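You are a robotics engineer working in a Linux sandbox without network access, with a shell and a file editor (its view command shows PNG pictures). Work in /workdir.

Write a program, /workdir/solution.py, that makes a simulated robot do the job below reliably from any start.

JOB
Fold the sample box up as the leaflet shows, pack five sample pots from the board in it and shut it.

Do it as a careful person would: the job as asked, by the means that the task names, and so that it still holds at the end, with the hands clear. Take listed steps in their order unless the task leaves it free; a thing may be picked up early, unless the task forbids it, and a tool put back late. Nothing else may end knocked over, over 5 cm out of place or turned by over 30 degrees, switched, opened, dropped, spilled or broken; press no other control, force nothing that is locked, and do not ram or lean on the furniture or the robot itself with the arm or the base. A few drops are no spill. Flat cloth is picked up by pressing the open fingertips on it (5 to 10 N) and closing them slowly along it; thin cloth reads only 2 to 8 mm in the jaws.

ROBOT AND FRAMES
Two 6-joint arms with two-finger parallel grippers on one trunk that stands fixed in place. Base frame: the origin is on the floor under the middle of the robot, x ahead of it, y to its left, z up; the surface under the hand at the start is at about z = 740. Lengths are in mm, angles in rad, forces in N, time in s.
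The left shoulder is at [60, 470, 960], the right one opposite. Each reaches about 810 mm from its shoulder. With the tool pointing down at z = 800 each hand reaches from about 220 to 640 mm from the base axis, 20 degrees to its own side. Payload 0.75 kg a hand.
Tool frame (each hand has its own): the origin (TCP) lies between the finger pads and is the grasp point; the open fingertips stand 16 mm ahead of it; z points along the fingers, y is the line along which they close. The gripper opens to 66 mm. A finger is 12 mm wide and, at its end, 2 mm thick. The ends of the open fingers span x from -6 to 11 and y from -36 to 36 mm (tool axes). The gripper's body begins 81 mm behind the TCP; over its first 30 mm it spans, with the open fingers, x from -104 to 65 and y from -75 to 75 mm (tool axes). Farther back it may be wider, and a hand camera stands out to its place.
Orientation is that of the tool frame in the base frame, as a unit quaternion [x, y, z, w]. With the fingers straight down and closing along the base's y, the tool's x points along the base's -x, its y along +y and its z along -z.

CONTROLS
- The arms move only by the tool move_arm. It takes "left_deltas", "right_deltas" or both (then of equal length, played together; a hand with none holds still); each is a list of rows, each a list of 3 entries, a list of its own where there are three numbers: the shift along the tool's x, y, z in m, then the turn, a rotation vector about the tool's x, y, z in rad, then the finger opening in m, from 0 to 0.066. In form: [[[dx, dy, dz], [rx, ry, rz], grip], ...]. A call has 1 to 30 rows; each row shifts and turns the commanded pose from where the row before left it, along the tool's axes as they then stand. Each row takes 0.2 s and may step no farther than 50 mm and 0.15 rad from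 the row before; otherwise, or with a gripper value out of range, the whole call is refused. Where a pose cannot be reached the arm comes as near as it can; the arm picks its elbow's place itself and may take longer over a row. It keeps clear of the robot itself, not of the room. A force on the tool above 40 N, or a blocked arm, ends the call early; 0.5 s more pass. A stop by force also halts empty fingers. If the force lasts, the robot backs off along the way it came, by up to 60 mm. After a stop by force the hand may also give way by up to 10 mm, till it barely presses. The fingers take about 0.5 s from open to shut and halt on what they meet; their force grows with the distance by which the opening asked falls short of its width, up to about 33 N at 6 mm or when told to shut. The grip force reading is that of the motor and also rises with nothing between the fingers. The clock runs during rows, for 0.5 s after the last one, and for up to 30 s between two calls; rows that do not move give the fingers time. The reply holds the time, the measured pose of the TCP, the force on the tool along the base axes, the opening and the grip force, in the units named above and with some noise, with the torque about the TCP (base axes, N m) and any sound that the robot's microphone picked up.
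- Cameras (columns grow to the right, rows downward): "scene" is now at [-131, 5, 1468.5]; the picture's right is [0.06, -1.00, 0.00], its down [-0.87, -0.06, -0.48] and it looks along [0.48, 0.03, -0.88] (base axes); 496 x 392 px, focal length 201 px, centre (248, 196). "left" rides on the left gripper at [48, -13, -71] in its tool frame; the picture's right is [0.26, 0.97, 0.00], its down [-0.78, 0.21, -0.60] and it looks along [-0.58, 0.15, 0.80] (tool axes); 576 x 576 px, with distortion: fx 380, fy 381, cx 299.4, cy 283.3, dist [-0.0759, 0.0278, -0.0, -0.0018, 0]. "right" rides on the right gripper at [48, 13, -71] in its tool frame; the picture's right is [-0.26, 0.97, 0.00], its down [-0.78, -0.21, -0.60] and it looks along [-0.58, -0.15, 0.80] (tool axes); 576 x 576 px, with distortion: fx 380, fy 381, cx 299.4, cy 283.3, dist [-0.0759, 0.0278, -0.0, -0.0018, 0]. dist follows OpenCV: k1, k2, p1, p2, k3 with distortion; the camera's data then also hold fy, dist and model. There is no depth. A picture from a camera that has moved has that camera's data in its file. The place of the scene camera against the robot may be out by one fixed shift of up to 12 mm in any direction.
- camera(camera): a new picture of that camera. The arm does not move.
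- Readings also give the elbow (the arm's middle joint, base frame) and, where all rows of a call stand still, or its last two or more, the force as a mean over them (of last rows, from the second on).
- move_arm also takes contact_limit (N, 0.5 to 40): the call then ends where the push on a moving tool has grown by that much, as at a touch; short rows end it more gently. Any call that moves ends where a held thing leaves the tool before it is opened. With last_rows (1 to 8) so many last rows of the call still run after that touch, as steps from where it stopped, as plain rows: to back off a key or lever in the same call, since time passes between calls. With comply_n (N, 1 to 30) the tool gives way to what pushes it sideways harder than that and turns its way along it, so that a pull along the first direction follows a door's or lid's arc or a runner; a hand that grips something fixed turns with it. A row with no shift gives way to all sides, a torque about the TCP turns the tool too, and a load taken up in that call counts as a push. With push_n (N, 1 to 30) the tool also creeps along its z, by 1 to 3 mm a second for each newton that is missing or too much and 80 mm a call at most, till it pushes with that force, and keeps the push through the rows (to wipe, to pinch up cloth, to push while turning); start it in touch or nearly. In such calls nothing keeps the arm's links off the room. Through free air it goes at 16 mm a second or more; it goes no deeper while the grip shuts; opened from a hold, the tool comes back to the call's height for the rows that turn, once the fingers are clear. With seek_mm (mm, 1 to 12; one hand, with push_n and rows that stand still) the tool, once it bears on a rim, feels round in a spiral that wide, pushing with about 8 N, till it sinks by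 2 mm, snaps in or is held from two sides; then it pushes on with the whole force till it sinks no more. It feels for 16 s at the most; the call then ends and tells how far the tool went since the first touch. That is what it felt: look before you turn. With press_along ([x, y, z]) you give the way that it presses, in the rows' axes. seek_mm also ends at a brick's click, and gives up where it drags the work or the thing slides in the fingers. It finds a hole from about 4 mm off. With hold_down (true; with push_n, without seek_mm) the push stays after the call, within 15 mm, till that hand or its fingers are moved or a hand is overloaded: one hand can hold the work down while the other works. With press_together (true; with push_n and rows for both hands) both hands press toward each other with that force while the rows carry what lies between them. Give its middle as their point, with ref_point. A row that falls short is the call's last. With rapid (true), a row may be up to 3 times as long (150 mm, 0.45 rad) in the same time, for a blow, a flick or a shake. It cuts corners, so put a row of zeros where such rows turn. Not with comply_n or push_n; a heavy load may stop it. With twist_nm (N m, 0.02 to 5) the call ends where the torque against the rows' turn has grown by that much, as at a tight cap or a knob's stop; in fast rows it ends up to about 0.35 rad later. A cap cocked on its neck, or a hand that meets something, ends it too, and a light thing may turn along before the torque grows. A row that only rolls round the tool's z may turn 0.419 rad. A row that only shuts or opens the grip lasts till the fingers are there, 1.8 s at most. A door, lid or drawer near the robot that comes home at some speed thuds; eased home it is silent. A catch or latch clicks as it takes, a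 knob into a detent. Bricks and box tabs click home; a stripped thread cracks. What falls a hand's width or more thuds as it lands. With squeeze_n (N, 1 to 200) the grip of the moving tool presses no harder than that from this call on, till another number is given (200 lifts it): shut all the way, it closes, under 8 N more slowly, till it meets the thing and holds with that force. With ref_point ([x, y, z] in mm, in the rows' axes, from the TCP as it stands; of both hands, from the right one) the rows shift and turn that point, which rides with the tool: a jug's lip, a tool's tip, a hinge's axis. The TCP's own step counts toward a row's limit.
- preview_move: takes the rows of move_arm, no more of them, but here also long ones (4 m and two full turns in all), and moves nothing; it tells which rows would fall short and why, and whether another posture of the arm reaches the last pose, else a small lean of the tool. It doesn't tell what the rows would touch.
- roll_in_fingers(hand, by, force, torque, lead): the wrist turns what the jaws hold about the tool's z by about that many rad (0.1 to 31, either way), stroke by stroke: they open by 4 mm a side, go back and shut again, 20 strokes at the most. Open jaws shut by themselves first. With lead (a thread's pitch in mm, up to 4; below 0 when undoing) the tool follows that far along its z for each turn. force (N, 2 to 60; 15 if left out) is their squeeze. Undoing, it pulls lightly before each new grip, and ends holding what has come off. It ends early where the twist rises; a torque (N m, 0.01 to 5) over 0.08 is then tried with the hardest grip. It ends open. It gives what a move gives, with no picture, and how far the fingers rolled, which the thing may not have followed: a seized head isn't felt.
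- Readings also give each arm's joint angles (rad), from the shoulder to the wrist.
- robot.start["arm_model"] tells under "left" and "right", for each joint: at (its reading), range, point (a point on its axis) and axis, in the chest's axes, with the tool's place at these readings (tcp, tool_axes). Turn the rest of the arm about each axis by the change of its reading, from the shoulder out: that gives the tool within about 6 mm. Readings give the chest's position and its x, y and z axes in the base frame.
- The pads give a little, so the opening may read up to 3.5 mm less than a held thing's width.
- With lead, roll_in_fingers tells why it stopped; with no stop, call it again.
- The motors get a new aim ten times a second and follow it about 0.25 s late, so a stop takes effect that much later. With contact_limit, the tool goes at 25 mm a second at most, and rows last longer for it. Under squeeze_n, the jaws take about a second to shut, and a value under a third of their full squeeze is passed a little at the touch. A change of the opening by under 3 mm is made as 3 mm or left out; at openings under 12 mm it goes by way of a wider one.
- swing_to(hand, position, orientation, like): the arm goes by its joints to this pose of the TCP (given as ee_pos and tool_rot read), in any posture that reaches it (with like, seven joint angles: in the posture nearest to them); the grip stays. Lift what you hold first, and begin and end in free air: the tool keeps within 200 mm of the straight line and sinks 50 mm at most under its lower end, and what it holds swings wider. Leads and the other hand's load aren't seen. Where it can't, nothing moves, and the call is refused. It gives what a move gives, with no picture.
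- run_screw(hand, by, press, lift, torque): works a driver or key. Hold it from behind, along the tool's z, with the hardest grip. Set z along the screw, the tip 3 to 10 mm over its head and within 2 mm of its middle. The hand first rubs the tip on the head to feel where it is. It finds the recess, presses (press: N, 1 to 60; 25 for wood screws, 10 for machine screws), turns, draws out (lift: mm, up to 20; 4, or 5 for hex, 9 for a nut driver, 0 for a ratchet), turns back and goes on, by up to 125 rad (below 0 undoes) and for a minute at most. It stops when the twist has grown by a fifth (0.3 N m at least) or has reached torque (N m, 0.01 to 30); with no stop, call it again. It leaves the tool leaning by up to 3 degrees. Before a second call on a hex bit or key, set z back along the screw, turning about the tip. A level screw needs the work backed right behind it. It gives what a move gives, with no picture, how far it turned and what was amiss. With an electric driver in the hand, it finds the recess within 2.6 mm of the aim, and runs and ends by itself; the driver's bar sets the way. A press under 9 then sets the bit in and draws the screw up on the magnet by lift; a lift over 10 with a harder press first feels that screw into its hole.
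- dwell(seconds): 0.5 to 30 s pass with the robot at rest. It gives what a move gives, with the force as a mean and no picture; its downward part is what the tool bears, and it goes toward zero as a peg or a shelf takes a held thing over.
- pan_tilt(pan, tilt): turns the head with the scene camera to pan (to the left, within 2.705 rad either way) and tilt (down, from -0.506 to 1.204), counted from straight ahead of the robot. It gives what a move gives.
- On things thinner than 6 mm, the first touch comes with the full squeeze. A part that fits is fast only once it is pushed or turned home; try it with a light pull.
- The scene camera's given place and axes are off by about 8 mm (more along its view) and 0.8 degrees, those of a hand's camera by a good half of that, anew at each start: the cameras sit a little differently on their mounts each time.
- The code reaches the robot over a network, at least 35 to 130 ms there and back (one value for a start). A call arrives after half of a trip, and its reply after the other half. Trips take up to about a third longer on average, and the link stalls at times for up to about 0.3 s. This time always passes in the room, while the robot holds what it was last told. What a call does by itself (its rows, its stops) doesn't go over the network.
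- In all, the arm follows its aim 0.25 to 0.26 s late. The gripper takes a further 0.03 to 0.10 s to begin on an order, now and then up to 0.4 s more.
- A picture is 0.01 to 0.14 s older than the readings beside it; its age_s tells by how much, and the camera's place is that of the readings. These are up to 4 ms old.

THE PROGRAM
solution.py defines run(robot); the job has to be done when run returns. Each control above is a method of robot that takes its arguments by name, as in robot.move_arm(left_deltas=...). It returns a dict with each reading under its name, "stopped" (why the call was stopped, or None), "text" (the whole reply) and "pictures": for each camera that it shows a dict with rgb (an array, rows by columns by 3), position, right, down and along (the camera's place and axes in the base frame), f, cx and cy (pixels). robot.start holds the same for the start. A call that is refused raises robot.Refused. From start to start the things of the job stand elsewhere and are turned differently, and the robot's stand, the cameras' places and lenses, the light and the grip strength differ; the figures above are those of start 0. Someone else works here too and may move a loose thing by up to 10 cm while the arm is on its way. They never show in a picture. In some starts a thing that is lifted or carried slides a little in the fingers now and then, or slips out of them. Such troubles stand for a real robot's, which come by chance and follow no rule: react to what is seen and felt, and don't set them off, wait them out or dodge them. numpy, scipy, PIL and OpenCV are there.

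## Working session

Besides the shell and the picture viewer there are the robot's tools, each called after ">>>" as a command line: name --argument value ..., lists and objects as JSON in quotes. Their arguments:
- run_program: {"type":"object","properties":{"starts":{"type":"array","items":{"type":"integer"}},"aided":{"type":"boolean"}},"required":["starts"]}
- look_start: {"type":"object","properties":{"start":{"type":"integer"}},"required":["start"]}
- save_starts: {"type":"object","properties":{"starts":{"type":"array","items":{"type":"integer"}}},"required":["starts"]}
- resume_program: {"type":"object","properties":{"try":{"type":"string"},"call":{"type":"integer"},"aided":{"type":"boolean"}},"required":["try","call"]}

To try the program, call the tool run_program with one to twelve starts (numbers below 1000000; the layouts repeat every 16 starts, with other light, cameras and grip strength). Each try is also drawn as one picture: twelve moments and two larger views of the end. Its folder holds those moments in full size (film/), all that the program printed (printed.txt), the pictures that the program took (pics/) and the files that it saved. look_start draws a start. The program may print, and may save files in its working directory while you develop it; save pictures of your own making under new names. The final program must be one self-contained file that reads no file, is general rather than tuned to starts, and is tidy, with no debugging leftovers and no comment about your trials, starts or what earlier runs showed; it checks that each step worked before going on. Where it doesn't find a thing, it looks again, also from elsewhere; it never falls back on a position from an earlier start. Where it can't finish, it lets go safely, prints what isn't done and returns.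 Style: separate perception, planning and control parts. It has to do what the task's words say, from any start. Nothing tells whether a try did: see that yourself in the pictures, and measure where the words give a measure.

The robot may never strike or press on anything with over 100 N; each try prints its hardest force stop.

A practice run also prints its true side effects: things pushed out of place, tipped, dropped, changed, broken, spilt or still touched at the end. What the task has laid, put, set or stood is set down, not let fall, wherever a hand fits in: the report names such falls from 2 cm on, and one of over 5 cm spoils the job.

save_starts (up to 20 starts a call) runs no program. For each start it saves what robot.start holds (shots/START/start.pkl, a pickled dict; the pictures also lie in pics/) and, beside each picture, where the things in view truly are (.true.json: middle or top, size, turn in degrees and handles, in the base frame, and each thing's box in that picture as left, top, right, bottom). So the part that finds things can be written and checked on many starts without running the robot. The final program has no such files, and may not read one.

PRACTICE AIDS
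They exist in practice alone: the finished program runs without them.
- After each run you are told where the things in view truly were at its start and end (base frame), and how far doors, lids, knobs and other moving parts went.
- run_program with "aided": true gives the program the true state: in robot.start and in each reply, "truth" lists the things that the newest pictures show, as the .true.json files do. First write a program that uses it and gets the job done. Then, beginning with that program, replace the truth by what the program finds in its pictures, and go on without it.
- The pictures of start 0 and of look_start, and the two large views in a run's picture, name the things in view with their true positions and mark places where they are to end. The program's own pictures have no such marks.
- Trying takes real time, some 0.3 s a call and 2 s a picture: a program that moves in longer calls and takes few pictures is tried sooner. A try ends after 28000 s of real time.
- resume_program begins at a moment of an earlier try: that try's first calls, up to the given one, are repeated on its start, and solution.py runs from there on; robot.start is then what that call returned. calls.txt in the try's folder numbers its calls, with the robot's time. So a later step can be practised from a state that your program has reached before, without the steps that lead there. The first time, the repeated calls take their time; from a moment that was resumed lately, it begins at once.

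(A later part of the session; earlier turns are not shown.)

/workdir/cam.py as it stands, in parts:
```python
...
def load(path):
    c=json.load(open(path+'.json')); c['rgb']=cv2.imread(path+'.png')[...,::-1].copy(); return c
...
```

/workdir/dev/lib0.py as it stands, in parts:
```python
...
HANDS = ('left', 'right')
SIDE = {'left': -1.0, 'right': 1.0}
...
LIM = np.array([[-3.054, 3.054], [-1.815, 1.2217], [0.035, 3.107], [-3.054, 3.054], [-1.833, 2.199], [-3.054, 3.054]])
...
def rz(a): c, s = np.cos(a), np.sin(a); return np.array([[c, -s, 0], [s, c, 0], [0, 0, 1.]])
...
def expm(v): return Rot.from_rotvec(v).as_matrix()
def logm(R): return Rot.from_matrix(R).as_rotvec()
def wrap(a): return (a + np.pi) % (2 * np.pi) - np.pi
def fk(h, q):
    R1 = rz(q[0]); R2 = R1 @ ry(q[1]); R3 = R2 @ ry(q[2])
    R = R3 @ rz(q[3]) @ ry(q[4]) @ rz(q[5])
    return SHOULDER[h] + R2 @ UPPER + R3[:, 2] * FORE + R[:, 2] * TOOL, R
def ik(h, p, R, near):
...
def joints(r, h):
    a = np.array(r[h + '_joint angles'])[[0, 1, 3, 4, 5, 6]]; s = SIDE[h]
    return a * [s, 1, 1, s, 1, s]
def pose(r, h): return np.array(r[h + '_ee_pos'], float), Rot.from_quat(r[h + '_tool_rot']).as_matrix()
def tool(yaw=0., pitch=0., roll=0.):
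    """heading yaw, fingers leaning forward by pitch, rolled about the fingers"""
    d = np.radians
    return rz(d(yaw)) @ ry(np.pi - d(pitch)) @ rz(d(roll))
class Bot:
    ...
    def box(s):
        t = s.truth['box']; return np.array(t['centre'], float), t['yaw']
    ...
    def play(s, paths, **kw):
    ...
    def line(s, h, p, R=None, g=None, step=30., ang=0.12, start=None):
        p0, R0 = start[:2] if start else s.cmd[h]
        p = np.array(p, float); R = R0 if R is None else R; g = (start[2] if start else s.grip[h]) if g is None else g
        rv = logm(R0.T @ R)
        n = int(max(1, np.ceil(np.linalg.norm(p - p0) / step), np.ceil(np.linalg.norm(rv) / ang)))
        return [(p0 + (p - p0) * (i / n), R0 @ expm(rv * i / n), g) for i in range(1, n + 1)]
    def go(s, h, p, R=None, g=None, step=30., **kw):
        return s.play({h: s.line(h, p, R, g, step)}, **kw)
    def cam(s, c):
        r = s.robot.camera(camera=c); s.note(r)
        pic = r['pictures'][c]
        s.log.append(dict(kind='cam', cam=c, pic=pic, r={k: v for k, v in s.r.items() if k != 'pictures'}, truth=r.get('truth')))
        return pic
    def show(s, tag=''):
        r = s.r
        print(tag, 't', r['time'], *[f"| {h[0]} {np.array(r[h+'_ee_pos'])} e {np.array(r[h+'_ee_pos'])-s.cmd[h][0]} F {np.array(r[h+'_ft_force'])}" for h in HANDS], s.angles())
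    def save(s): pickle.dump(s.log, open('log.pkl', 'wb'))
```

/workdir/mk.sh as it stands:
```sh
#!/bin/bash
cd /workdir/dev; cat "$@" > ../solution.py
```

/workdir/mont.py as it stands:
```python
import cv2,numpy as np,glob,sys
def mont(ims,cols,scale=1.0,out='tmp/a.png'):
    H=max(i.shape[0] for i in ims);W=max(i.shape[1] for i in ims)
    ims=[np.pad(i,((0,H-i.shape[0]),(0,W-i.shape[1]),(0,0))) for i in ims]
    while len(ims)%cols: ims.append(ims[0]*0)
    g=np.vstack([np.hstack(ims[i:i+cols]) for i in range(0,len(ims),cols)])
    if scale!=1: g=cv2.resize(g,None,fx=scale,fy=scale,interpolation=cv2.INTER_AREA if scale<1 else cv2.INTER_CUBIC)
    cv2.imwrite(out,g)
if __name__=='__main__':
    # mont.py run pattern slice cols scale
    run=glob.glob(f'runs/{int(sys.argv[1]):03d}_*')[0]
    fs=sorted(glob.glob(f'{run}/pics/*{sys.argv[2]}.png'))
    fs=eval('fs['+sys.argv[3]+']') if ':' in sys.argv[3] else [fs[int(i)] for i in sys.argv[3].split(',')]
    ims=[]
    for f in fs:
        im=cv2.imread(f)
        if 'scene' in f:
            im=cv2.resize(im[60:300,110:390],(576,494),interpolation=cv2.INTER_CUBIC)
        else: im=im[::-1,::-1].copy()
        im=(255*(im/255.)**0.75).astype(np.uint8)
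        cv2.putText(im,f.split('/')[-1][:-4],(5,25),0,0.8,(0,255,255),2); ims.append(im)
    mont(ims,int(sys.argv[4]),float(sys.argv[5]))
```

View /workdir/tmp/a.png

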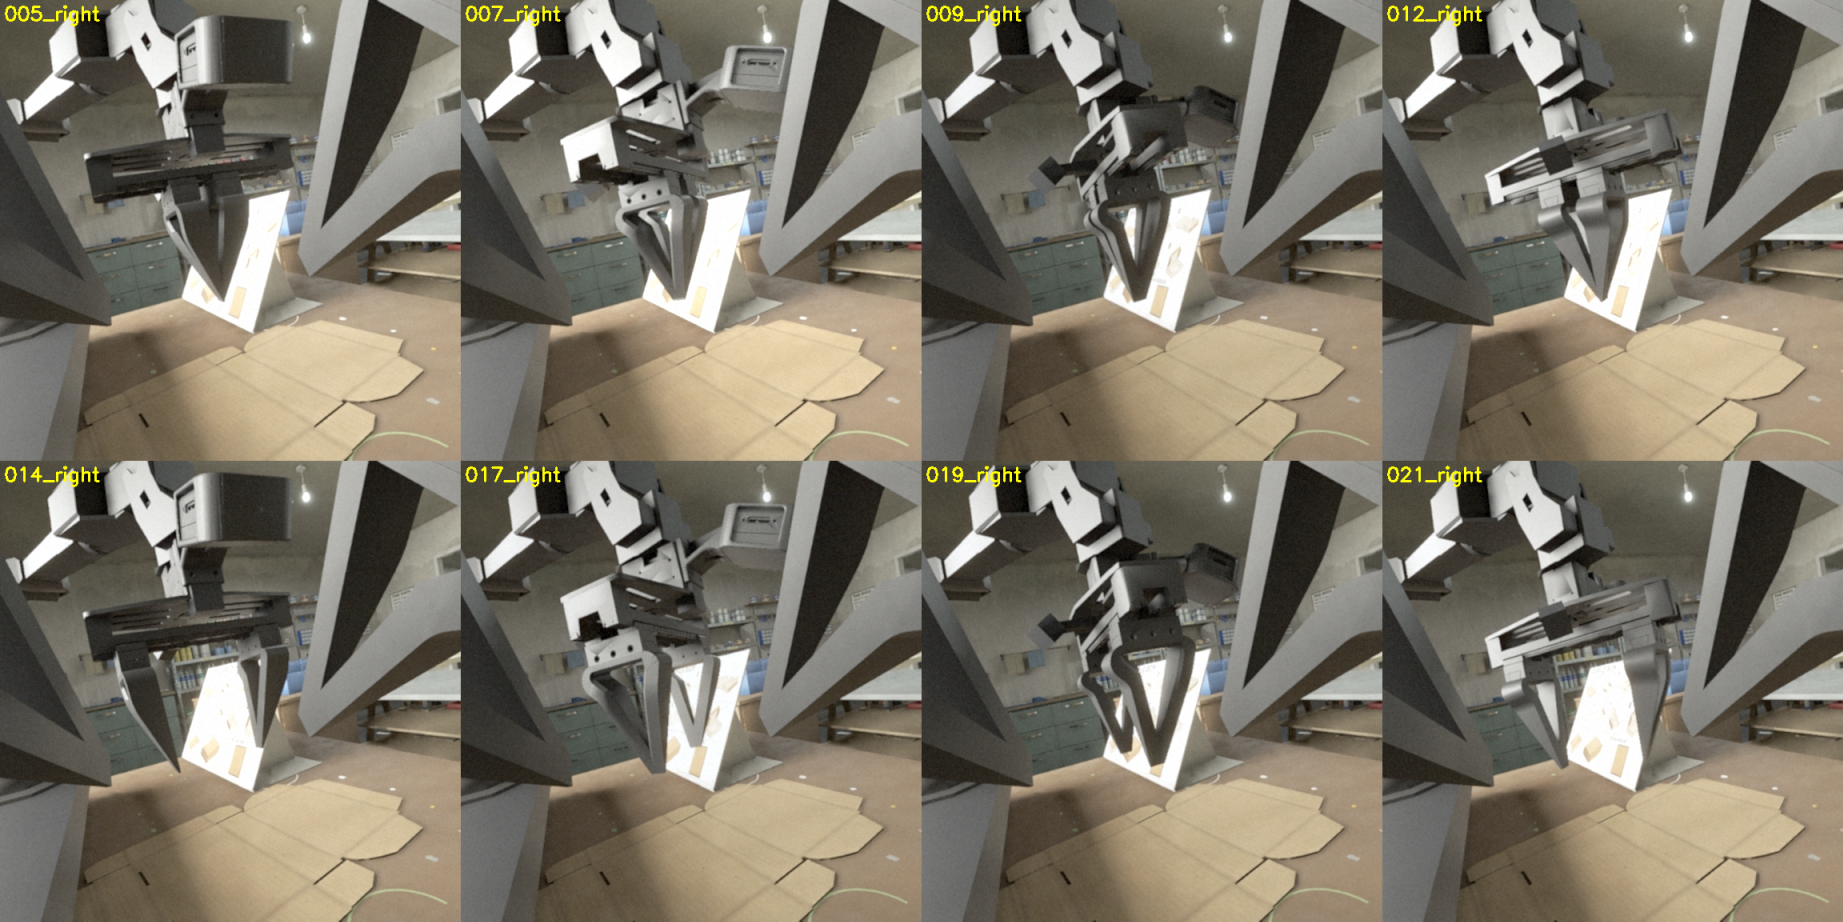

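```bash
cd /workdir; cat > dev/e2.py <<'EOF'
def run(robot):
    b=Bot(robot)
    try:
        bc,by=b.box(); B=rz(np.radians(by)); bc[2]=740
        W=lambda x,y,z: bc+B@[x,y,z]
        tcp=lambda tip,R: tip-R[:,2]*16
        Rr=tool(65,25); Rl=tool(by,40,90)
        print(ik('left',tcp(W(-165,0,0),Rl),Rl,joints(b.r,'left'))*57.3)
        b.play({'left':b.line('left',tcp(W(-170,0,120),Rl),Rl,0),'right':b.line('right',tcp(W(40,0,120),Rr),Rr,0)})
        b.go('right',tcp(W(40,0,30),Rr)); b.show()
        for z in (15,10,5,0,-5,-10,-15,-20):
            b.go('right',tcp(W(40,0,z),Rr)); b.show(f'hold {z}')
        b.cam('scene')
        b.go('left',tcp(W(-170,0,30),Rl)); b.show()
        for z in (15,10,5,0,-4,-8):
            b.go('left',tcp(W(-170,0,z),Rl)); b.show(f'down {z}')
        b.cam('left'); b.cam('scene')
        for x in (-160,-155,-150,-146,-142,-138):
            b.go('left',tcp(W(x,0,-8),Rl)); b.show(f'in {x}')
        b.cam('left'); b.cam('scene')
        for x,z in ((-138,-2),(-138,4),(-138,10),(-135,16),(-130,22),(-122,28),(-112,32),(-102,34)):
            b.go('left',tcp(W(x,0,z),Rl)); b.show(f'up {x} {z}')
        b.cam('left'); b.cam('scene');b.show()
        b.go('left',tcp(W(-170,0,40),Rl)); b.show('back')
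        b.cam('scene');b.show()
    finally: b.save()
EOF
./mk.sh lib0.py e2.py
```

```text
(no output)
```

>>> run_program --starts '[11]' --aided true

```text
start 11: the program ran to its end; ended at 30 s after 40 calls; force stops 0; side effects: sample box is still touched; picture: runs/005_start11/film.png
truly, at the start (base frame, mm): sample box middle [327.0, 128.0, 741.0], turned -80.0 degrees; sample pot middle [309.0, -106.0, 761.0], turned 85.0 degrees; sample box inside top [329.0, 129.0, 743.0], turned -80.0 degrees; sample pot middle [311.0, -197.0, 761.0], turned 68.0 degrees; sample pot middle [235.0, -159.0, 761.0], turned 102.0 degrees; sample pot middle [387.0, -235.0, 761.0], turned 34.0 degrees; sample pot middle [385.0, -144.0, 761.0], turned 51.0 degrees; sample box right side middle [349.0, 4.0, 741.0], turned to 0.0 degrees (shut 90.0, open 0.0); sample box right back ear middle [446.0, 22.0, 741.0], turned to 0.0 degrees (shut 90.0, open 0.0); sample box right front ear middle [251.0, -13.0, 741.0], turned to -0.0 degrees (shut 90.0, open 0.0); sample box back wall middle [424.0, 146.0, 741.0], turned to -0.0 degrees (shut 90.0, open 0.0); sample box front wall middle [230.0, 111.0, 741.0], turned to -0.0 degrees (shut 90.0, open 0.0); sample box right lid wing middle [540.0, 49.0, 741.0], turned to 0.0 degrees (shut 90.0, open 0.0); board middle [329.0, -161.0, 744.0], turned 64.0 degrees; sample box lid middle [516.0, 162.0, 741.0], turned to 0.0 degrees (shut 90.0, open 0.0); sample box left side middle [305.0, 253.0, 741.0], turned to 0.0 degrees (shut 90.0, open 0.0)
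truly, at the end (base frame, mm): sample box middle [332.0, 139.0, 741.0], turned -80.0 degrees; sample pot middle [309.0, -106.0, 761.0], turned 85.0 degrees; sample box inside top [333.0, 139.0, 743.0], turned -80.0 degrees; sample pot middle [311.0, -197.0, 761.0], turned 68.0 degrees; sample pot middle [235.0, -159.0, 761.0], turned 102.0 degrees; sample pot middle [387.0, -235.0, 761.0], turned 34.0 degrees; sample pot middle [385.0, -144.0, 761.0], turned 51.0 degrees; sample box right side middle [354.0, 14.0, 742.0], turned to 0.0 degrees (shut 90.0, open 0.0); sample box front wall middle [235.0, 121.0, 742.0], turned to 0.0 degrees (shut 90.0, open 0.0); sample box back wall middle [429.0, 156.0, 742.0], turned to 0.0 degrees (shut 90.0, open 0.0); sample box right back ear middle [451.0, 32.0, 742.0], turned to 0.0 degrees (shut 90.0, open 0.0); sample box right front ear middle [256.0, -3.0, 742.0], turned to 0.0 degrees (shut 90.0, open 0.0); sample box wall top middle [207.0, 116.0, 742.0], turned to -0.0 degrees (shut 90.0, open 0.0); sample box inner wall middle [180.0, 111.0, 742.0], turned to -0.0 degrees (shut 90.0, open 0.0); sample box left side middle [310.0, 263.0, 742.0], turned to 0.0 degrees (shut 90.0, open 0.0); sample box lid middle [521.0, 172.0, 742.0], turned to -0.0 degrees (shut 90.0, open 0.0)
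truly, parts that move: sample box right side turns from 90 (shut) to 0 (open) degrees: 0 at the start, 0 to 0 on the way, 0 at the end; sample box right back ear turns from 90 (shut) to 0 (open) degrees: 0 at the start, 0 to 0 on the way, 0 at the end; sample box right front ear turns from 90 (shut) to 0 (open) degrees: -0 at the start, -0 to -0 on the way, 0 at the end; sample box back wall turns from 90 (shut) to 0 (open) degrees: -0 at the start, -0 to -0 on the way, 0 at the end; sample box front wall turns from 90 (shut) to 0 (open) degrees: -0 at the start, -0 to -0 on the way, 0 at the end; sample box right lid wing turns from 90 (shut) to 0 (open) degrees: 0 at the start, 0 to 0 on the way, 0 at the end; sample box lid turns from 90 (shut) to 0 (open) degrees: 0 at the start, 0 to 0 on the way, -0 at the end; sample box left side turns from 90 (shut) to 0 (open) degrees: 0 at the start, 0 to 0 on the way, 0 at the end
 24.6] F [-3.1 -9.6 19.5] {}
in -160 t 18.6 | l [302.5 259.5 879.2] e [  5.1 -36.2 134.9] F [-1.7  1.7  1.9] | r [340.9  88.5 759.1] e [ 9.8  6.  24.6] F [-4.6 -8.1 18.8] {}
in -155 t 19.3 | l [305.5 254.5 878. ] e [  7.2 -36.3 133.7] F [-1.5  2.3  0.9] | r [340.9  88.5 759.1] e [ 9.8  6.  24.6] F [-4.6 -9.1 20.5] {}
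in -150 t 20.1 | l [308.6 251.7 877.7] e [  9.4 -34.1 133.4] F [-1.5  1.5  1.4] | r [341.   88.6 759.1] e [ 9.9  6.1 24.6] F [-4.6 -7.8 19.3] {}
in -146 t 20.9 | l [310.6 247.8 877.2] e [ 10.7 -34.1 132.9] F [-2.1  1.6  0.8] | r [341.   88.7 759.1] e [ 9.9  6.2 24.6] F [-3.9 -8.6 19. ] {}
in -142 t 21.6 | l [312.5 245.1 876.7] e [ 11.9 -32.9 132.4] F [-2.5  2.3  1.3] | r [341.   88.7 759.1] e [ 9.9  6.2 24.6] F [-4.  -8.4 19.3] {}
in -138 t 22.4 | l [313.9 241.  876.5] e [ 12.6 -33.  132.2] F [-3.1  1.1  0.8] | r [341.   88.8 759.1] e [ 9.9  6.3 24.6] F [-3.2 -9.1 19.6] {}
up -138 -2 t 23.3 | l [314.2 241.2 876.9] e [ 12.9 -32.8 126.6] F [ 1.2 -0.7 -2.4] | r [341.1  88.8 759.1] e [10.   6.3 24.6] F [-3.  -8.3 18. ] {}
up -138 4 t 24.1 | l [314.5 241.1 882.6] e [ 13.2 -32.9 126.3] F [-0.3 -0.4 -3.8] | r [341.1  88.9 759.1] e [10.   6.4 24.6] F [-2.9 -9.  19.7] {}
up -138 10 t 24.8 | l [315.3 241.2 888.6] e [ 14.  -32.8 126.3] F [-0.5 -1.2 -4.2] | r [341.1  88.9 759.1] e [10.   6.4 24.6] F [-4.6 -7.5 18.7] {}
up -135 16 t 25.6 | l [318.4 239.8 894. ] e [ 16.6 -31.3 125.7] F [ 0.8 -0.4 -1.7] | r [341.1  88.8 759.1] e [10.   6.3 24.6] F [-4.  -7.7 19.3] {}
up -130 22 t 26.3 | l [322.1 235.9 899.4] e [ 19.5 -30.3 125.1] F [ 0.  -0.8 -3.1] | r [341.1  88.8 759.1] e [10.   6.3 24.6] F [-3.7 -8.  19.1] {}
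up -122 28 t 27.1 | l [328.7 229.1 909. ] e [ 24.7 -29.2 128.7] F [-1.2  0.4 -0.8] | r [341.2  88.9 759.1] e [10.1  6.4 24.6] F [-4.1 -7.1 18.4] {}
up -112 32 t 27.9 | l [333.4 219.1 914.8] e [ 27.6 -29.3 130.5] F [-3.1  1.3  0.1] | r [341.2  88.9 759.1] e [10.1  6.4 24.6] F [-3.  -7.8 19.1] {}
up -102 34 t 28.6 | l [338.9 210.5 915.5] e [ 31.4 -28.1 129.2] F [-1.7  2.4  0.9] | r [341.2  88.9 759.1] e [10.1  6.4 24.6] F [-4.2 -7.2 18.6] {}
 t 28.6 | l [338.9 210.5 915.5] e [ 31.4 -28.1 129.2] F [-1.7  2.4  0.9] | r [341.2  88.9 759.1] e [10.1  6.4 24.6] F [-4.2 -7.2 18.6] {}
back t 29.9 | l [307.1 264.6 925.2] e [ 11.4 -40.9 132.9] F [ 1.6 -2.4 -1.2] | r [341.2  89.  759.1] e [10.1  6.5 24.6] F [-4.4 -7.1 18.4] {}
 t 29.9 | l [307.1 264.6 925.2] e [ 11.4 -40.9 132.9] F [ 1.6 -2.4 -1.2] | r [341.2  89.  759.1] e [10.1  6.5 24.6] F [-4.4 -7.1 18.4] {}
```

```bash
cd /workdir; head -22 runs/005_start11/printed.txt; python3 -c "
import pickle
L=pickle.load(open('runs/005_start11/log.pkl','rb'))
for i in (0,11,13): print(L[i]['r']['text'][:900]);print()
"; python3 mont.py 5 scene 1: 4 0.8
```

```text
[ -11.3   26.   147.6 -103.8   38.1  -99.7]
 t 6.2 | l [304.1 266.5 896.7] e [  8.4 -39.   24.4] F [ 1.1 -0.8  1.1] | r [337.4  80.5 786.6] e [ 6.3 -2.   2.1] F [0.4 1.7 1.1] {}
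hold 15 t 6.9 | l [304.  266.6 896.5] e [  8.3 -38.9  24.2] F [-1.1 -0.7  1.2] | r [337.1  79.8 771.4] e [ 6.  -2.7  1.9] F [-0.4  0.3  1.6] {}
hold 10 t 7.7 | l [303.8 266.4 896.5] e [  8.1 -39.1  24.2] F [ 0.6 -0.1  0.4] | r [337.1  79.4 766.2] e [ 6.  -3.1  1.7] F [-1.1 -1.6  1. ] {}
hold 5 t 8.4 | l [303.7 266.5 896.4] e [  8.  -39.   24.1] F [-0.5 -0.2  0.7] | r [337.   79.5 761.7] e [ 5.9 -3.   2.2] F [-1.4  0.   1. ] {}
hold 0 t 9.2 | l [303.6 266.5 896.3] e [  7.9 -39.   24. ] F [-0.1  0.1  0.3] | r [336.7  80.3 759.5] e [ 5.6 -2.2  5. ] F [-1.6 -3.4  5.7] {}
hold -5 t 10.0 | l [303.6 266.5 896.3] e [  7.9 -39.   24. ] F [ 0.1 -0.5  1. ] | r [337.5  81.4 759.6] e [ 6.4 -1.1 10.1] F [-3.5 -5.1  9.5] {}
hold -10 t 10.7 | l [303.5 266.6 896.2] e [  7.8 -38.9  23.9] F [ 0.1 -0.9  0.9] | r [338.3  83.3 759.2] e [ 7.2  0.8 14.7] F [-3.9 -9.4 14.5] {}
hold -15 t 11.5 | l [303.4 266.6 896.1] e [  7.7 -38.9  23.8] F [ 0.1 -0.1  1.8] | r [339.3  85.1 759.2] e [ 8.2  2.6 19.7] F [ -4.9 -10.4  19.1] {}
hold -20 t 12.3 | l [303.3 266.6 896. ] e [  7.6 -38.9  23.7] F [ 0.7 -0.2  1.1] | r [340.7  87.7 759.2] e [ 9.6  5.2 24.7] F [ -4.5 -10.6  19.6] {}
 t 13.1 | l [302.9 266.9 894.2] e [  7.2 -38.6 111.9] F [-0.4  0.3  1.3] | r [340.7  87.8 759.2] e [ 9.6  5.3 24.7] F [ -5.6 -11.   20.8] {}
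down 15 t 13.9 | l [302.7 265.7 892.9] e [  7.  -39.8 125.6] F [ 0.4 -0.3  1.1] | r [340.8  87.9 759.2] e [ 9.7  5.4 24.7] F [ -4.7 -10.6  21.1] {}
down 10 t 14.6 | l [302.  265.2 889.9] e [  6.3 -40.3 127.6] F [0.9 0.2 1.3] | r [340.8  88.  759.2] e [ 9.7  5.5 24.7] F [ -5.1 -10.3  20.5] {}
down 5 t 15.4 | l [301.8 265.4 889.6] e [  6.1 -40.1 132.3] F [0.5 0.4 2.3] | r [340.9  88.1 759.2] e [ 9.8  5.6 24.7] F [ -4.5 -10.3  19.9] {}
down 0 t 16.1 | l [300.7 265.6 885.9] e [  5.  -39.9 133.6] F [-0.7  0.   0.8] | r [340.9  88.1 759.2] e [ 9.8  5.6 24.7] F [-4.8 -9.4 19.8] {}
down -4 t 16.9 | l [300.6 265.6 885.8] e [  4.9 -39.9 137.5] F [-0.2  0.4  1.1] | r [340.9  88.2 759.2] e [ 9.8  5.7 24.7] F [-5.  -8.8 19.8] {}
down -8 t 17.7 | l [300.7 264.4 884. ] e [  5.  -41.1 139.7] F [ 0.5 -0.4  1.4] | r [340.9  88.4 759.1] e [ 9.8  5.9 24.6] F [-3.1 -9.6 19.5] {}
in -160 t 18.6 | l [302.5 259.5 879.2] e [  5.1 -36.2 134.9] F [-1.7  1.7  1.9] | r [340.9  88.5 759.1] e [ 9.8  6.  24.6] F [-4.6 -8.1 18.8] {}
in -155 t 19.3 | l [305.5 254.5 878. ] e [  7.2 -36.3 133.7] F [-1.5  2.3  0.9] | r [340.9  88.5 759.1] e [ 9.8  6.  24.6] F [-4.6 -9.1 20.5] {}
in -150 t 20.1 | l [308.6 251.7 877.7] e [  9.4 -34.1 133.4] F [-1.5  1.5  1.4] | r [341.   88.6 759.1] e [ 9.9  6.1 24.6] F [-4.6 -7.8 19.3] {}
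in -146 t 20.9 | l [310.6 247.8 877.2] e [ 10.7 -34.1 132.9] F [-2.1  1.6  0.8] | r [341.   88.7 759.1] e [ 9.9  6.2 24.6] F [-3.9 -8.6 19. ] {}
in -142 t 21.6 | l [312.5 245.1 876.7] e [ 11.9 -32.9 132.4] F [-2.5  2.3  1.3] | r [341.   88.7 759.1] e [ 9.9  6.2 24.6] F [-4.  -8.4 19.3] {}
time: 5.0
left_ee_pos: [304.4, 266.5, 896.9]
left_tool_rot: [0.9, 0.279, 0.034, 0.334]
left_ft_force: [-0.2, -0.6, 0.9]
left_torque: [0.07, -0.07, 0.03]
left_finger_gap: 0.0
left_grip_force: 22.1
left_joint angles: [0.421, -0.185, 0.0, 2.552, 1.115, 0.499, -3.058]
left_elbow: [63.1, 469.1, 1266.0]
left hand out of reach, approached as far as the arm can: row 22 (row 22: joint 6 at its end (1 is at the shoulder); short by 5.0 mm and 0.052 rad)
right_ee_pos: [333.7, 80.5, 873.2]
right_tool_rot: [-0.527, 0.823, 0.109, 0.183]
right_ft_force: [-2.0, -5.9, 0.8]
right_torque: [0.06, -0.04, 0.01]
right_finger_gap: 0.0
right_grip_force: 22.1
right_joint angles: [1.11, 0.733, 0.0, 1.136, -0.002, 0.845, -0.028]
right_elbow: [168.8, -249.9, 1143.0]
left joints allow a turn about the tool's z of: [0.0, -6.109]
right joints allow a turn about the tool's z of: [2.967, -2.967]
chest position: [-0.1, 0.1

time: 13.1
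left_ee_pos: [302.9, 266.9, 894.2]
left_tool_rot: [0.901, 0.28, 0.03, 0.332]
left_ft_force: [-0.4, 0.3, 1.3]
left_torque: [-0.04, 0.06, -0.01]
left_finger_gap: 0.0
left_grip_force: 21.8
left_joint angles: [0.421, -0.178, 0.0, 2.553, 1.117, 0.501, -3.061]
left_elbow: [65.0, 468.2, 1266.0]
left hand out of reach, approached as far as the arm can: row 1 (row 1: joint 6 at its end (1 is at the shoulder); short by 28.0 mm and 0.0 rad)
right_ee_pos: [340.7, 87.8, 759.2]
right_tool_rot: [-0.524, 0.819, 0.119, 0.2]
right_ft_force: [-5.6, -11.0, 20.8]
right_torque: [-0.26, 0.1, 0.0]
right_finger_gap: 0.0
right_grip_force: 21.9
right_joint angles: [1.105, 0.932, 0.0, 1.176, 0.0, 0.564, -0.035]
right_elbow: [184.1, -223.2, 1091.0]
left joints allow a turn about the tool's z of: [0.0, -6.109]
chest position: [-0.4, -0.1, 960.0]
chest axes: [[1.0, 0.0, 0.0003], [0.0, 1.0, 0.0002], [-0.0003

time: 14.6
left_ee_pos: [302.0, 265.2, 889.9]
left_tool_rot: [0.901, 0.281, 0.034, 0.328]
left_ft_force: [0.9, 0.2, 1.3]
left_torque: [-0.02, 0.03, -0.06]
left_finger_gap: 0.0
left_grip_force: 21.9
left_joint angles: [0.438, -0.168, 0.0, 2.559, 1.129, 0.475, -3.063]
left_elbow: [68.0, 466.0, 1266.0]
right_ee_pos: [340.8, 88.0, 759.2]
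right_tool_rot: [-0.524, 0.819, 0.119, 0.201]
right_ft_force: [-5.1, -10.3, 20.5]
right_torque: [-0.22, 0.1, 0.01]
right_finger_gap: 0.0
right_grip_force: 21.9
right_joint angles: [1.105, 0.932, 0.0, 1.176, 0.0, 0.564, -0.035]
right_elbow: [184.1, -223.2, 1091.0]
left joints allow a turn about the tool's z of: [0.0, -6.109]
chest position: [-0.4, -0.1, 960.0]
chest axes: [[1.0, 0.0, 0.0003], [0.0, 1.0, 0.0002], [-0.0003, -0.0002, 1.0]]
head pan, tilt: [0.063, 0.852]
```

View /workdir/tmp/a.png

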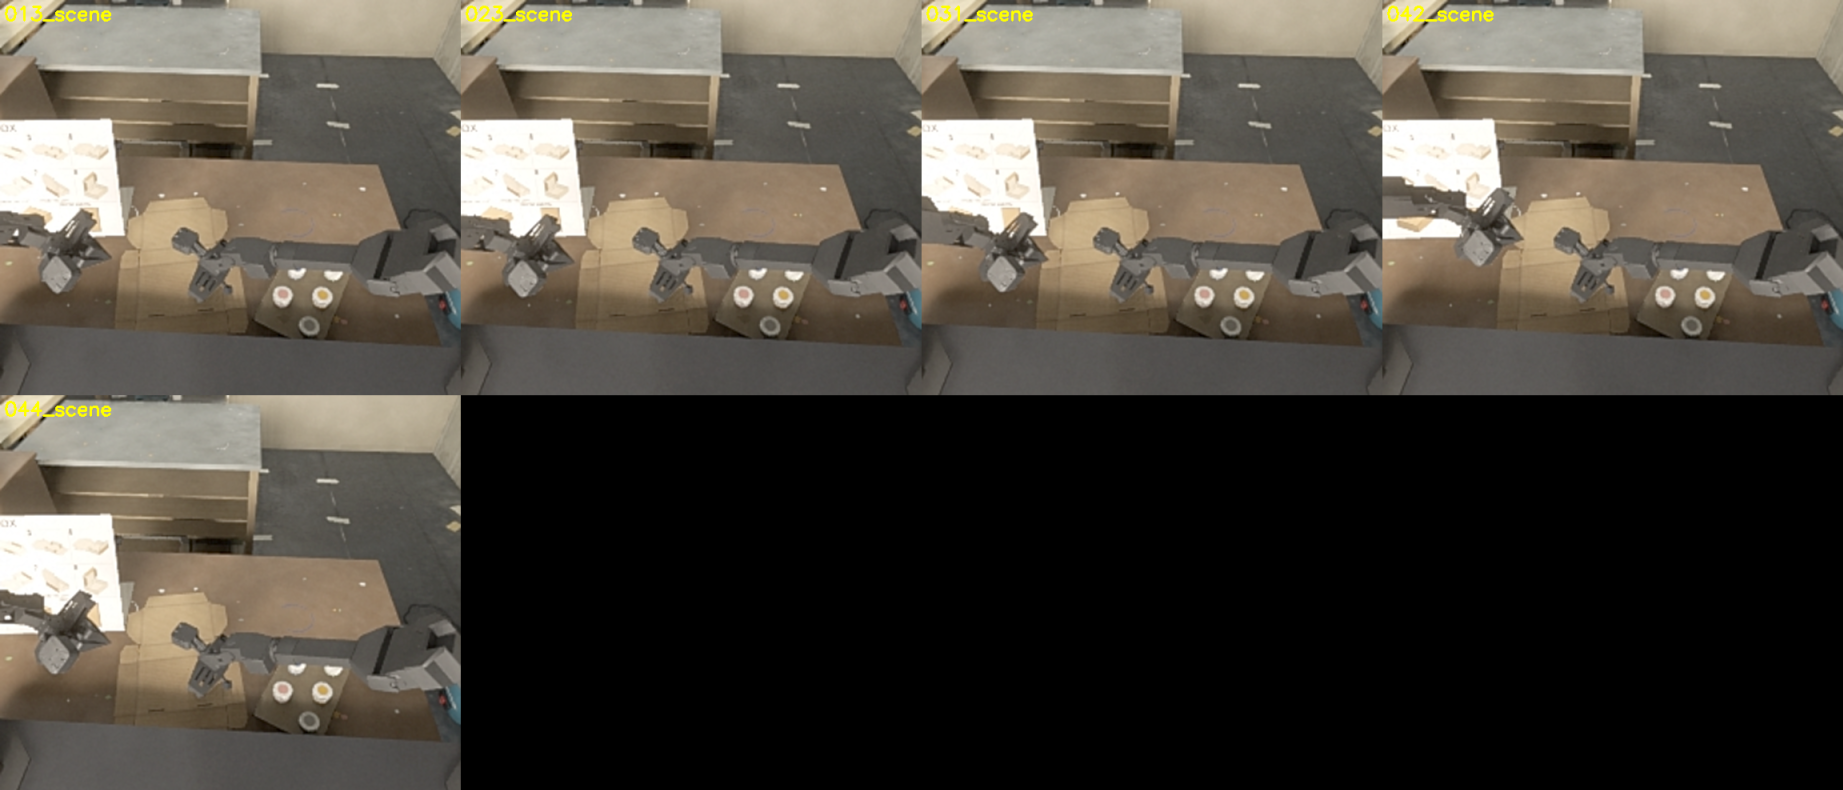

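```bash
cd /workdir; cat > ident.py <<'EOF'
import sys; sys.path.insert(0,'dev')
from lib0 import *
np.set_printoptions(precision=2,suppress=True,linewidth=170)
def jac(h,q):
    p,R=fk(h,q);J=np.zeros((6,6))
    for i in range(6):
        d=np.zeros(6);d[i]=1e-5;p2,R2=fk(h,q+d);J[:3,i]=(p2-p)/1e-5/1000;J[3:,i]=logm(R2@R.T)/1e-5
    return J
if __name__=='__main__':
  X=[];Y=[]
  for run,hs in (('004_start11',HANDS),('005_start11',['right'])):
    L=pickle.load(open(f'runs/{run}/log.pkl','rb'))
    for e in L:
        if e['kind']!='move':continue
        for h in e['paths']:
            if h not in hs: continue
            r=e['r'];qm=ik(h,*pose(r,h),joints(r,h));qm2=joints(r,h)
            qc=ik(h,*e['paths'][h][-1][:2],qm)
            W=np.r_[r[h+'_ft_force'],r[h+'_torque']]
            tau=jac(h,qm).T@W
            X.append(qm2-qc);Y.append(tau)
            if run[2]=='5': print((qm2-qc)*1000,tau,(fk(h,qm2)[0]-pose(r,h)[0]))
  X=np.array(X);Y=np.array(Y)
  for j in range(6):
    A=np.c_[X[:,j],np.ones(len(X))];k=np.linalg.lstsq(A,Y[:,j],rcond=None)[0];print(j,k,np.std(A@k-Y[:,j]),np.std(Y[:,j]))
EOF
python3 ident.py
```

```text
[ -1.48   3.49  -4.44 -15.1    9.54   1.61] [-0.5  -0.03  1.3  -0.14  0.98 -0.01] [-0.16 -0.17 -0.01]
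[ -6.48  -0.48  -6.41 -16.32   8.47  -4.06] [ 0.25 -0.92 -0.88 -0.01 -0.35 -0.03] [-0.73 -0.11 -0.3 ]
[ -8.48  -1.91  -4.04 -16.97  10.52  -3.26] [ 0.3  -0.92 -0.5   0.03 -0.07 -0.01] [ 0.3  -0.71 -0.23]
[ -8.48  -1.71  -3.27 -17.19  10.54  -1.99] [ 0.17 -0.12  0.42  0.03  0.39 -0.01] [ 0.17 -0.56 -0.43]
[ -8.48  -2.65  -2.17 -17.41   8.39   0.28] [ 0.77 -0.39 -0.03  0.16  0.13  0.01] [ 0.37 -0.46 -0.55]
[ -6.48  -9.75  -0.75 -17.64  10.07   0.56] [-0.06 -2.62 -0.55  0.01  0.33  0.01] [-0.12 -0.1   0.4 ]
[ -6.48 -18.01   0.99 -17.87   8.58   0.83] [ 0.51 -4.42 -0.99  0.1   0.5   0.  ] [-0.29  0.05 -0.08]
[ -6.48 -24.41  -2.94 -18.11  11.92   1.11] [-0.47 -6.69 -1.34 -0.1   0.81 -0.  ] [-0.14  0.04  0.34]
[ -6.48 -31.97  -3.54 -18.34   9.07   1.39] [-0.18 -9.29 -2.5  -0.03  0.62 -0.  ] [-0.08  0.35  0.48]
[ -6.48 -35.67 -11.82 -18.58  14.05   1.67] [-0.46 -9.65 -2.73 -0.09  0.55 -0.01] [-0.23  0.25  0.21]
0 [-17.14  -0.05] 0.2716680993877274 0.27868767622522517
1 [80.59 -0.61] 1.7699429319403752 2.151454523347682
2 [70.82 -0.09] 1.1399060512224155 1.2974623427164127
3 [-0.53 -0.01] 0.09237995633612812 0.09248852442112858
4 [-4.37  0.16] 0.9052482944207192 0.9057468414110336
5 [-1.69  0.  ] 0.02016605046121161 0.021839410672887485
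```

```bash
cd /workdir; python3 mont.py 4 left 1:13 6 0.5; cp tmp/a.png tmp/b.png;  python3 mont.py 4 right 9:21 6 0.5; python3 -c "
import cv2,numpy as np
cv2.imwrite('tmp/a.png',np.vstack([cv2.imread('tmp/b.png'),cv2.imread('tmp/a.png')]))"
```

```text
(no output)
```

View /workdir/tmp/a.png

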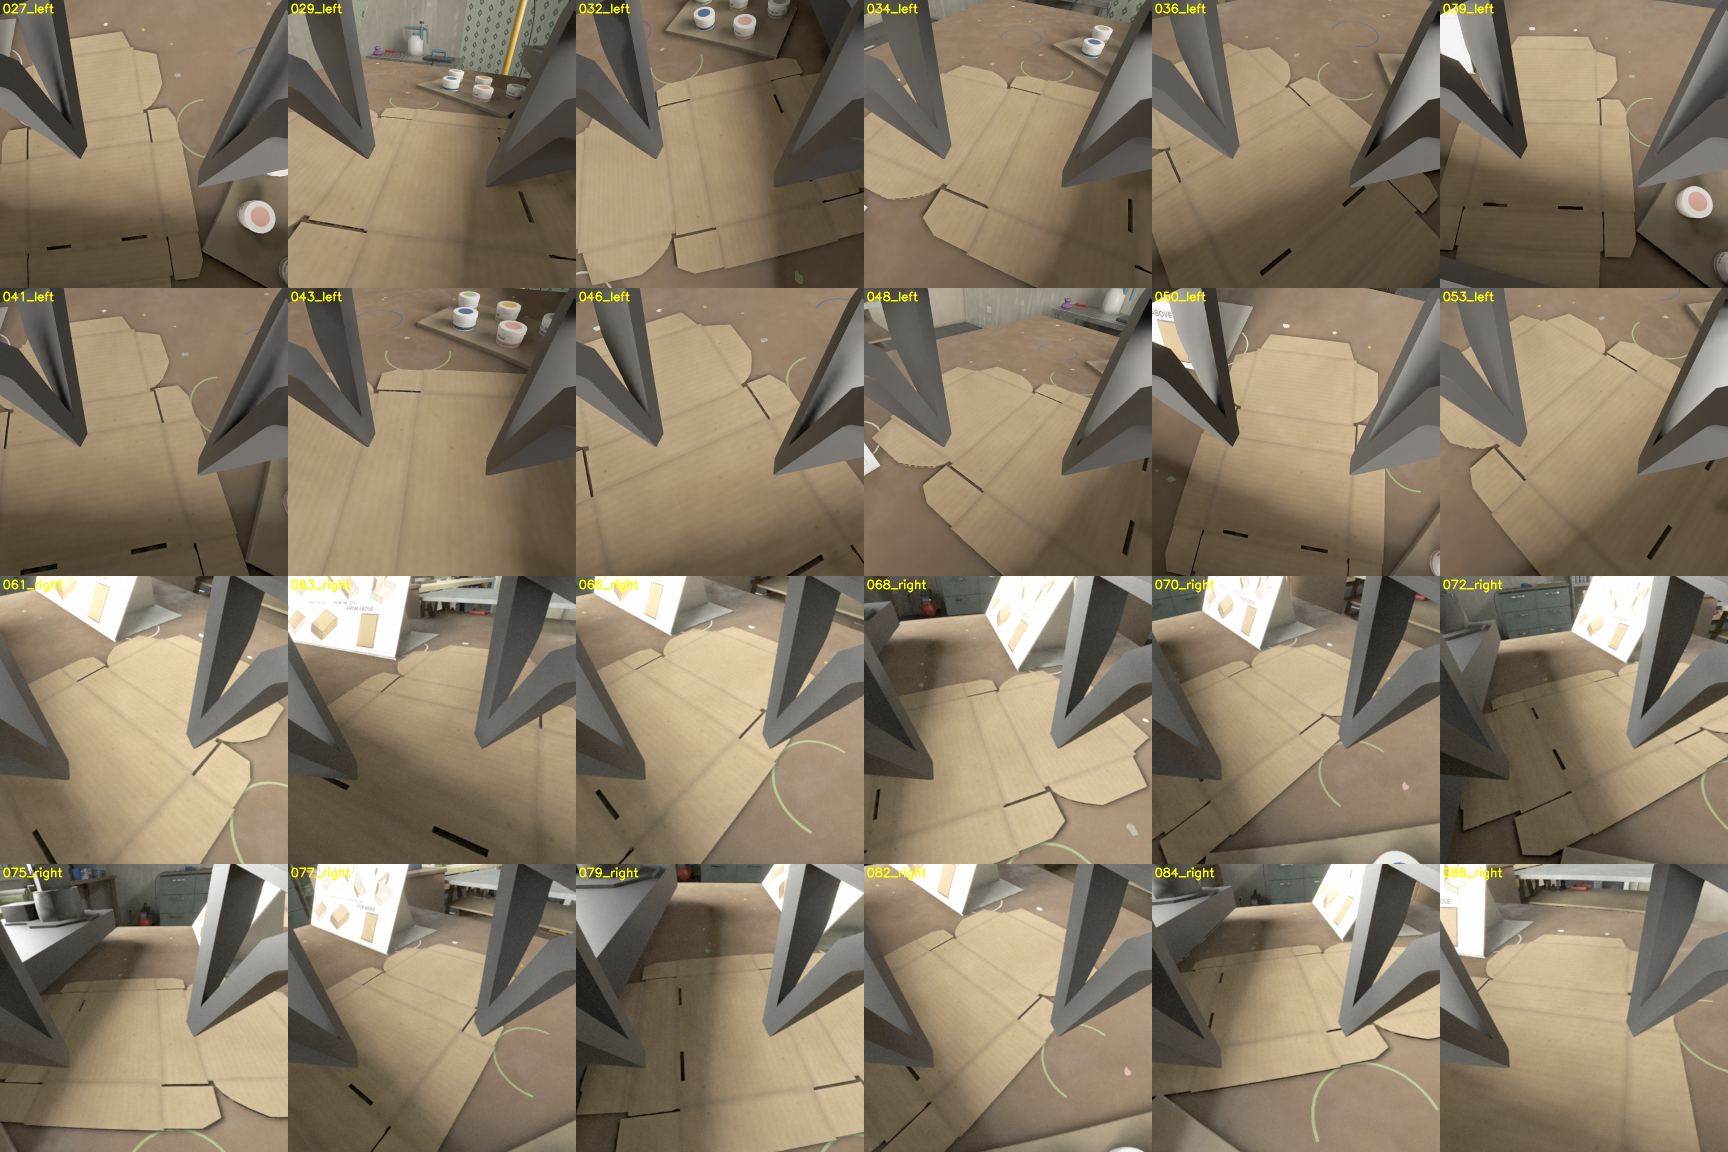

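```bash
cd /workdir; python3 - <<'EOF'
s=open('dev/lib0.py').read()
s=s.replace("""    def go(s, h""","""    def qcmd(s, h): return ik(h, *s.cmd[h], joints(s.r, h))
    def best(s, h, p, R):
        q = ik(h, p, R, np.array([0, 0, 0, 0, 2., 0]))
        if q[4] < 0: q = np.array([q[0], q[1], q[2], wrap(q[3] + np.pi), -q[4], wrap(q[5] + np.pi)])
        assert (q > LIM[:, 0]).all() and (q < LIM[:, 1]).all(), q
        return q
    def jline(s, h, q, g=None, q0=None):
        q0 = s.qcmd(h) if q0 is None else q0; g = s.grip[h] if g is None else g
        n = 1
        while True:
            path = [(*fk(h, q0 + (q - q0) * i / n), g) for i in range(n + 1)]
            if all(np.linalg.norm(a[0] - b[0]) < 35 and np.linalg.norm(logm(a[1].T @ b[1])) < 0.14 for a, b in zip(path, path[1:])) and np.abs(q - q0).max() / n < 0.16: return path[1:]
            n += 1
    def swing(s, h, p, R, g=None): return s.jline(h, s.best(h, p, R), g)
    def go(s, h""")
open('dev/lib0.py','w').write(s)
EOF
cat > dev/e3.py <<'EOF'
def run(robot):
    b=Bot(robot)
    rng=np.random.default_rng(1)
    try:
        spots={'left':[([330,380,756],tool(-20,0)),([520,-20,756],tool(-45,20))],'right':[([330,-380,756],tool(20,0)),([560,-60,756],tool(40,20))]}
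        for k in range(2):
          for h in HANDS:
            p,R=spots[h][k];p=np.array(p,float)
            b.play({h:b.swing(h,p+[0,0,200],R,0)})
            b.go(h,p+[0,0,80])
            q0=b.qcmd(h)
            for amp in (0.06,-0.06,-0.03,0.0,-0.005,-0.01,-0.02,-0.03,-0.02,-0.01,0.0,0.01):
                b.play({h:[(*fk(h,q0+amp*np.array([1,1,-1,1,1,1])),0)]*3}); b.log[-1]['tag']='free'
            b.go(h,p+[0,0,15])
            b.go(h,p+[0,0,-15],step=6)
            for i in range(14):
                b.play({h:[(p+[0,0,-18]+rng.uniform(-5,5,3),expm(rng.uniform(-.03,.03,3))@R,0)]*5}); b.log[-1]['tag']='press'
            b.go(h,p+[0,0,200],R)
            b.play({h:b.swing(h,np.array([300,-300*SIDE[h],1000.]),tool(0,0),0)})
    finally: b.save()
EOF
./mk.sh lib0.py e3.py
```

```text
(no output)
```

>>> run_program --starts '[11]'

```text
start 11: the program crashed; ended at 5 s after 4 calls; force stops 0; side effects: none; picture: runs/006_start11/film.png
truly, at the start (base frame, mm): sample box middle [327.0, 128.0, 741.0], turned -80.0 degrees; sample pot middle [309.0, -106.0, 761.0], turned 85.0 degrees; sample box inside top [329.0, 129.0, 743.0], turned -80.0 degrees; sample pot middle [311.0, -197.0, 761.0], turned 68.0 degrees; sample pot middle [235.0, -159.0, 761.0], turned 102.0 degrees; sample pot middle [387.0, -235.0, 761.0], turned 34.0 degrees; sample pot middle [385.0, -144.0, 761.0], turned 51.0 degrees; sample box right side middle [349.0, 4.0, 741.0], turned to 0.0 degrees (shut 90.0, open 0.0); sample box right back ear middle [446.0, 22.0, 741.0], turned to 0.0 degrees (shut 90.0, open 0.0); sample box right front ear middle [251.0, -13.0, 741.0], turned to -0.0 degrees (shut 90.0, open 0.0); sample box back wall middle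 [424.0, 146.0, 741.0], turned to -0.0 degrees (shut 90.0, open 0.0); sample box front wall middle [230.0, 111.0, 741.0], turned to -0.0 degrees (shut 90.0, open 0.0); sample box right lid wing middle [540.0, 49.0, 741.0], turned to 0.0 degrees (shut 90.0, open 0.0); board middle [329.0, -161.0, 744.0], turned 64.0 degrees; sample box lid middle [516.0, 162.0, 741.0], turned to 0.0 degrees (shut 90.0, open 0.0); sample box left side middle [305.0, 253.0, 741.0], turned to 0.0 degrees (shut 90.0, open 0.0)
truly, at the end (base frame, mm): sample box middle [327.0, 128.0, 741.0], turned -80.0 degrees; sample pot middle [309.0, -106.0, 761.0], turned 85.0 degrees; sample box inside top [329.0, 129.0, 743.0], turned -80.0 degrees; sample pot middle [311.0, -197.0, 761.0], turned 68.0 degrees; sample pot middle [235.0, -159.0, 761.0], turned 102.0 degrees; sample pot middle [387.0, -235.0, 761.0], turned 34.0 degrees; sample pot middle [385.0, -144.0, 761.0], turned 51.0 degrees; sample box left back ear middle [401.0, 270.0, 741.0], turned to 0.0 degrees (shut 90.0, open 0.0); sample box left side middle [305.0, 253.0, 741.0], turned to 0.0 degrees (shut 90.0, open 0.0); sample box left lid wing middle [499.0, 277.0, 741.0], turned to 0.0 degrees (shut 90.0, open 0.0); sample box left front ear middle [206.0, 235.0, 741.0], turned to -0.0 degrees (shut 90.0, open 0.0); box leaflet middle [562.0, 531.0, 873.0], turned -85.0 degrees; sample box back wall middle [424.0, 146.0, 741.0], turned to -0.0 degrees (shut 90.0, open 0.0); sample box lid middle [516.0, 162.0, 741.0], turned to 0.0 degrees (shut 90.0, open 0.0); sample box front wall middle [230.0, 111.0, 741.0], turned to -0.0 degrees (shut 90.0, open 0.0); board middle [329.0, -161.0, 744.0], turned 64.0 degrees
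truly, parts that move: sample box right side turns from 90 (shut) to 0 (open) degrees: 0 at the start, 0 to 0 on the way, 0 at the end; sample box right back ear turns from 90 (shut) to 0 (open) degrees: 0 at the start, 0 to 0 on the way, 0 at the end; sample box right front ear turns from 90 (shut) to 0 (open) degrees: -0 at the start, -0 to -0 on the way, -0 at the end; sample box back wall turns from 90 (shut) to 0 (open) degrees: -0 at the start, -0 to -0 on the way, -0 at the end; sample box front wall turns from 90 (shut) to 0 (open) degrees: -0 at the start, -0 to -0 on the way, -0 at the end; sample box right lid wing turns from 90 (shut) to 0 (open) degrees: 0 at the start, 0 to 0 on the way, 0 at the end; sample box lid turns from 90 (shut) to 0 (open) degrees: 0 at the start, 0 to 0 on the way, 0 at the end; sample box left side turns from 90 (shut) to 0 (open) degrees: 0 at the start, 0 to 0 on the way, 0 at the end
Traceback (most recent call last):
  File "solution.py", line 117, in run
    b.play({h:[(*fk(h,q0+amp*np.array([1,1,-1,1,1,1])),0)]*3}); b.log[-1]['tag']='free'
    ~~~~~~^^^^^^^^^^^^^^^^^^^^^^^^^^^^^^^^^^^^^^^^^^^^^^^^^^^^
  File "solution.py", line 65, in play
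    r = s.robot.move_arm(**{h + '_deltas': s.rows(h, v) for h, v in part.items()}, **kw)
Refused: row 1 steps farther than a row can; nothing moved
```

```bash
cd /workdir; sed -i 's/for amp in (0.06,-0.06,-0.03,0.0,-0.005,-0.01,-0.02,-0.03,-0.02,-0.01,0.0,0.01)/for amp in (0.03,0.06,0.03,0.0,-0.03,-0.06,-0.03,0.0,-0.005,-0.01,-0.02,-0.03,-0.02,-0.01,0.0,0.01)/' dev/e3.py; ./mk.sh lib0.py e3.py
```

```text
(no output)
```

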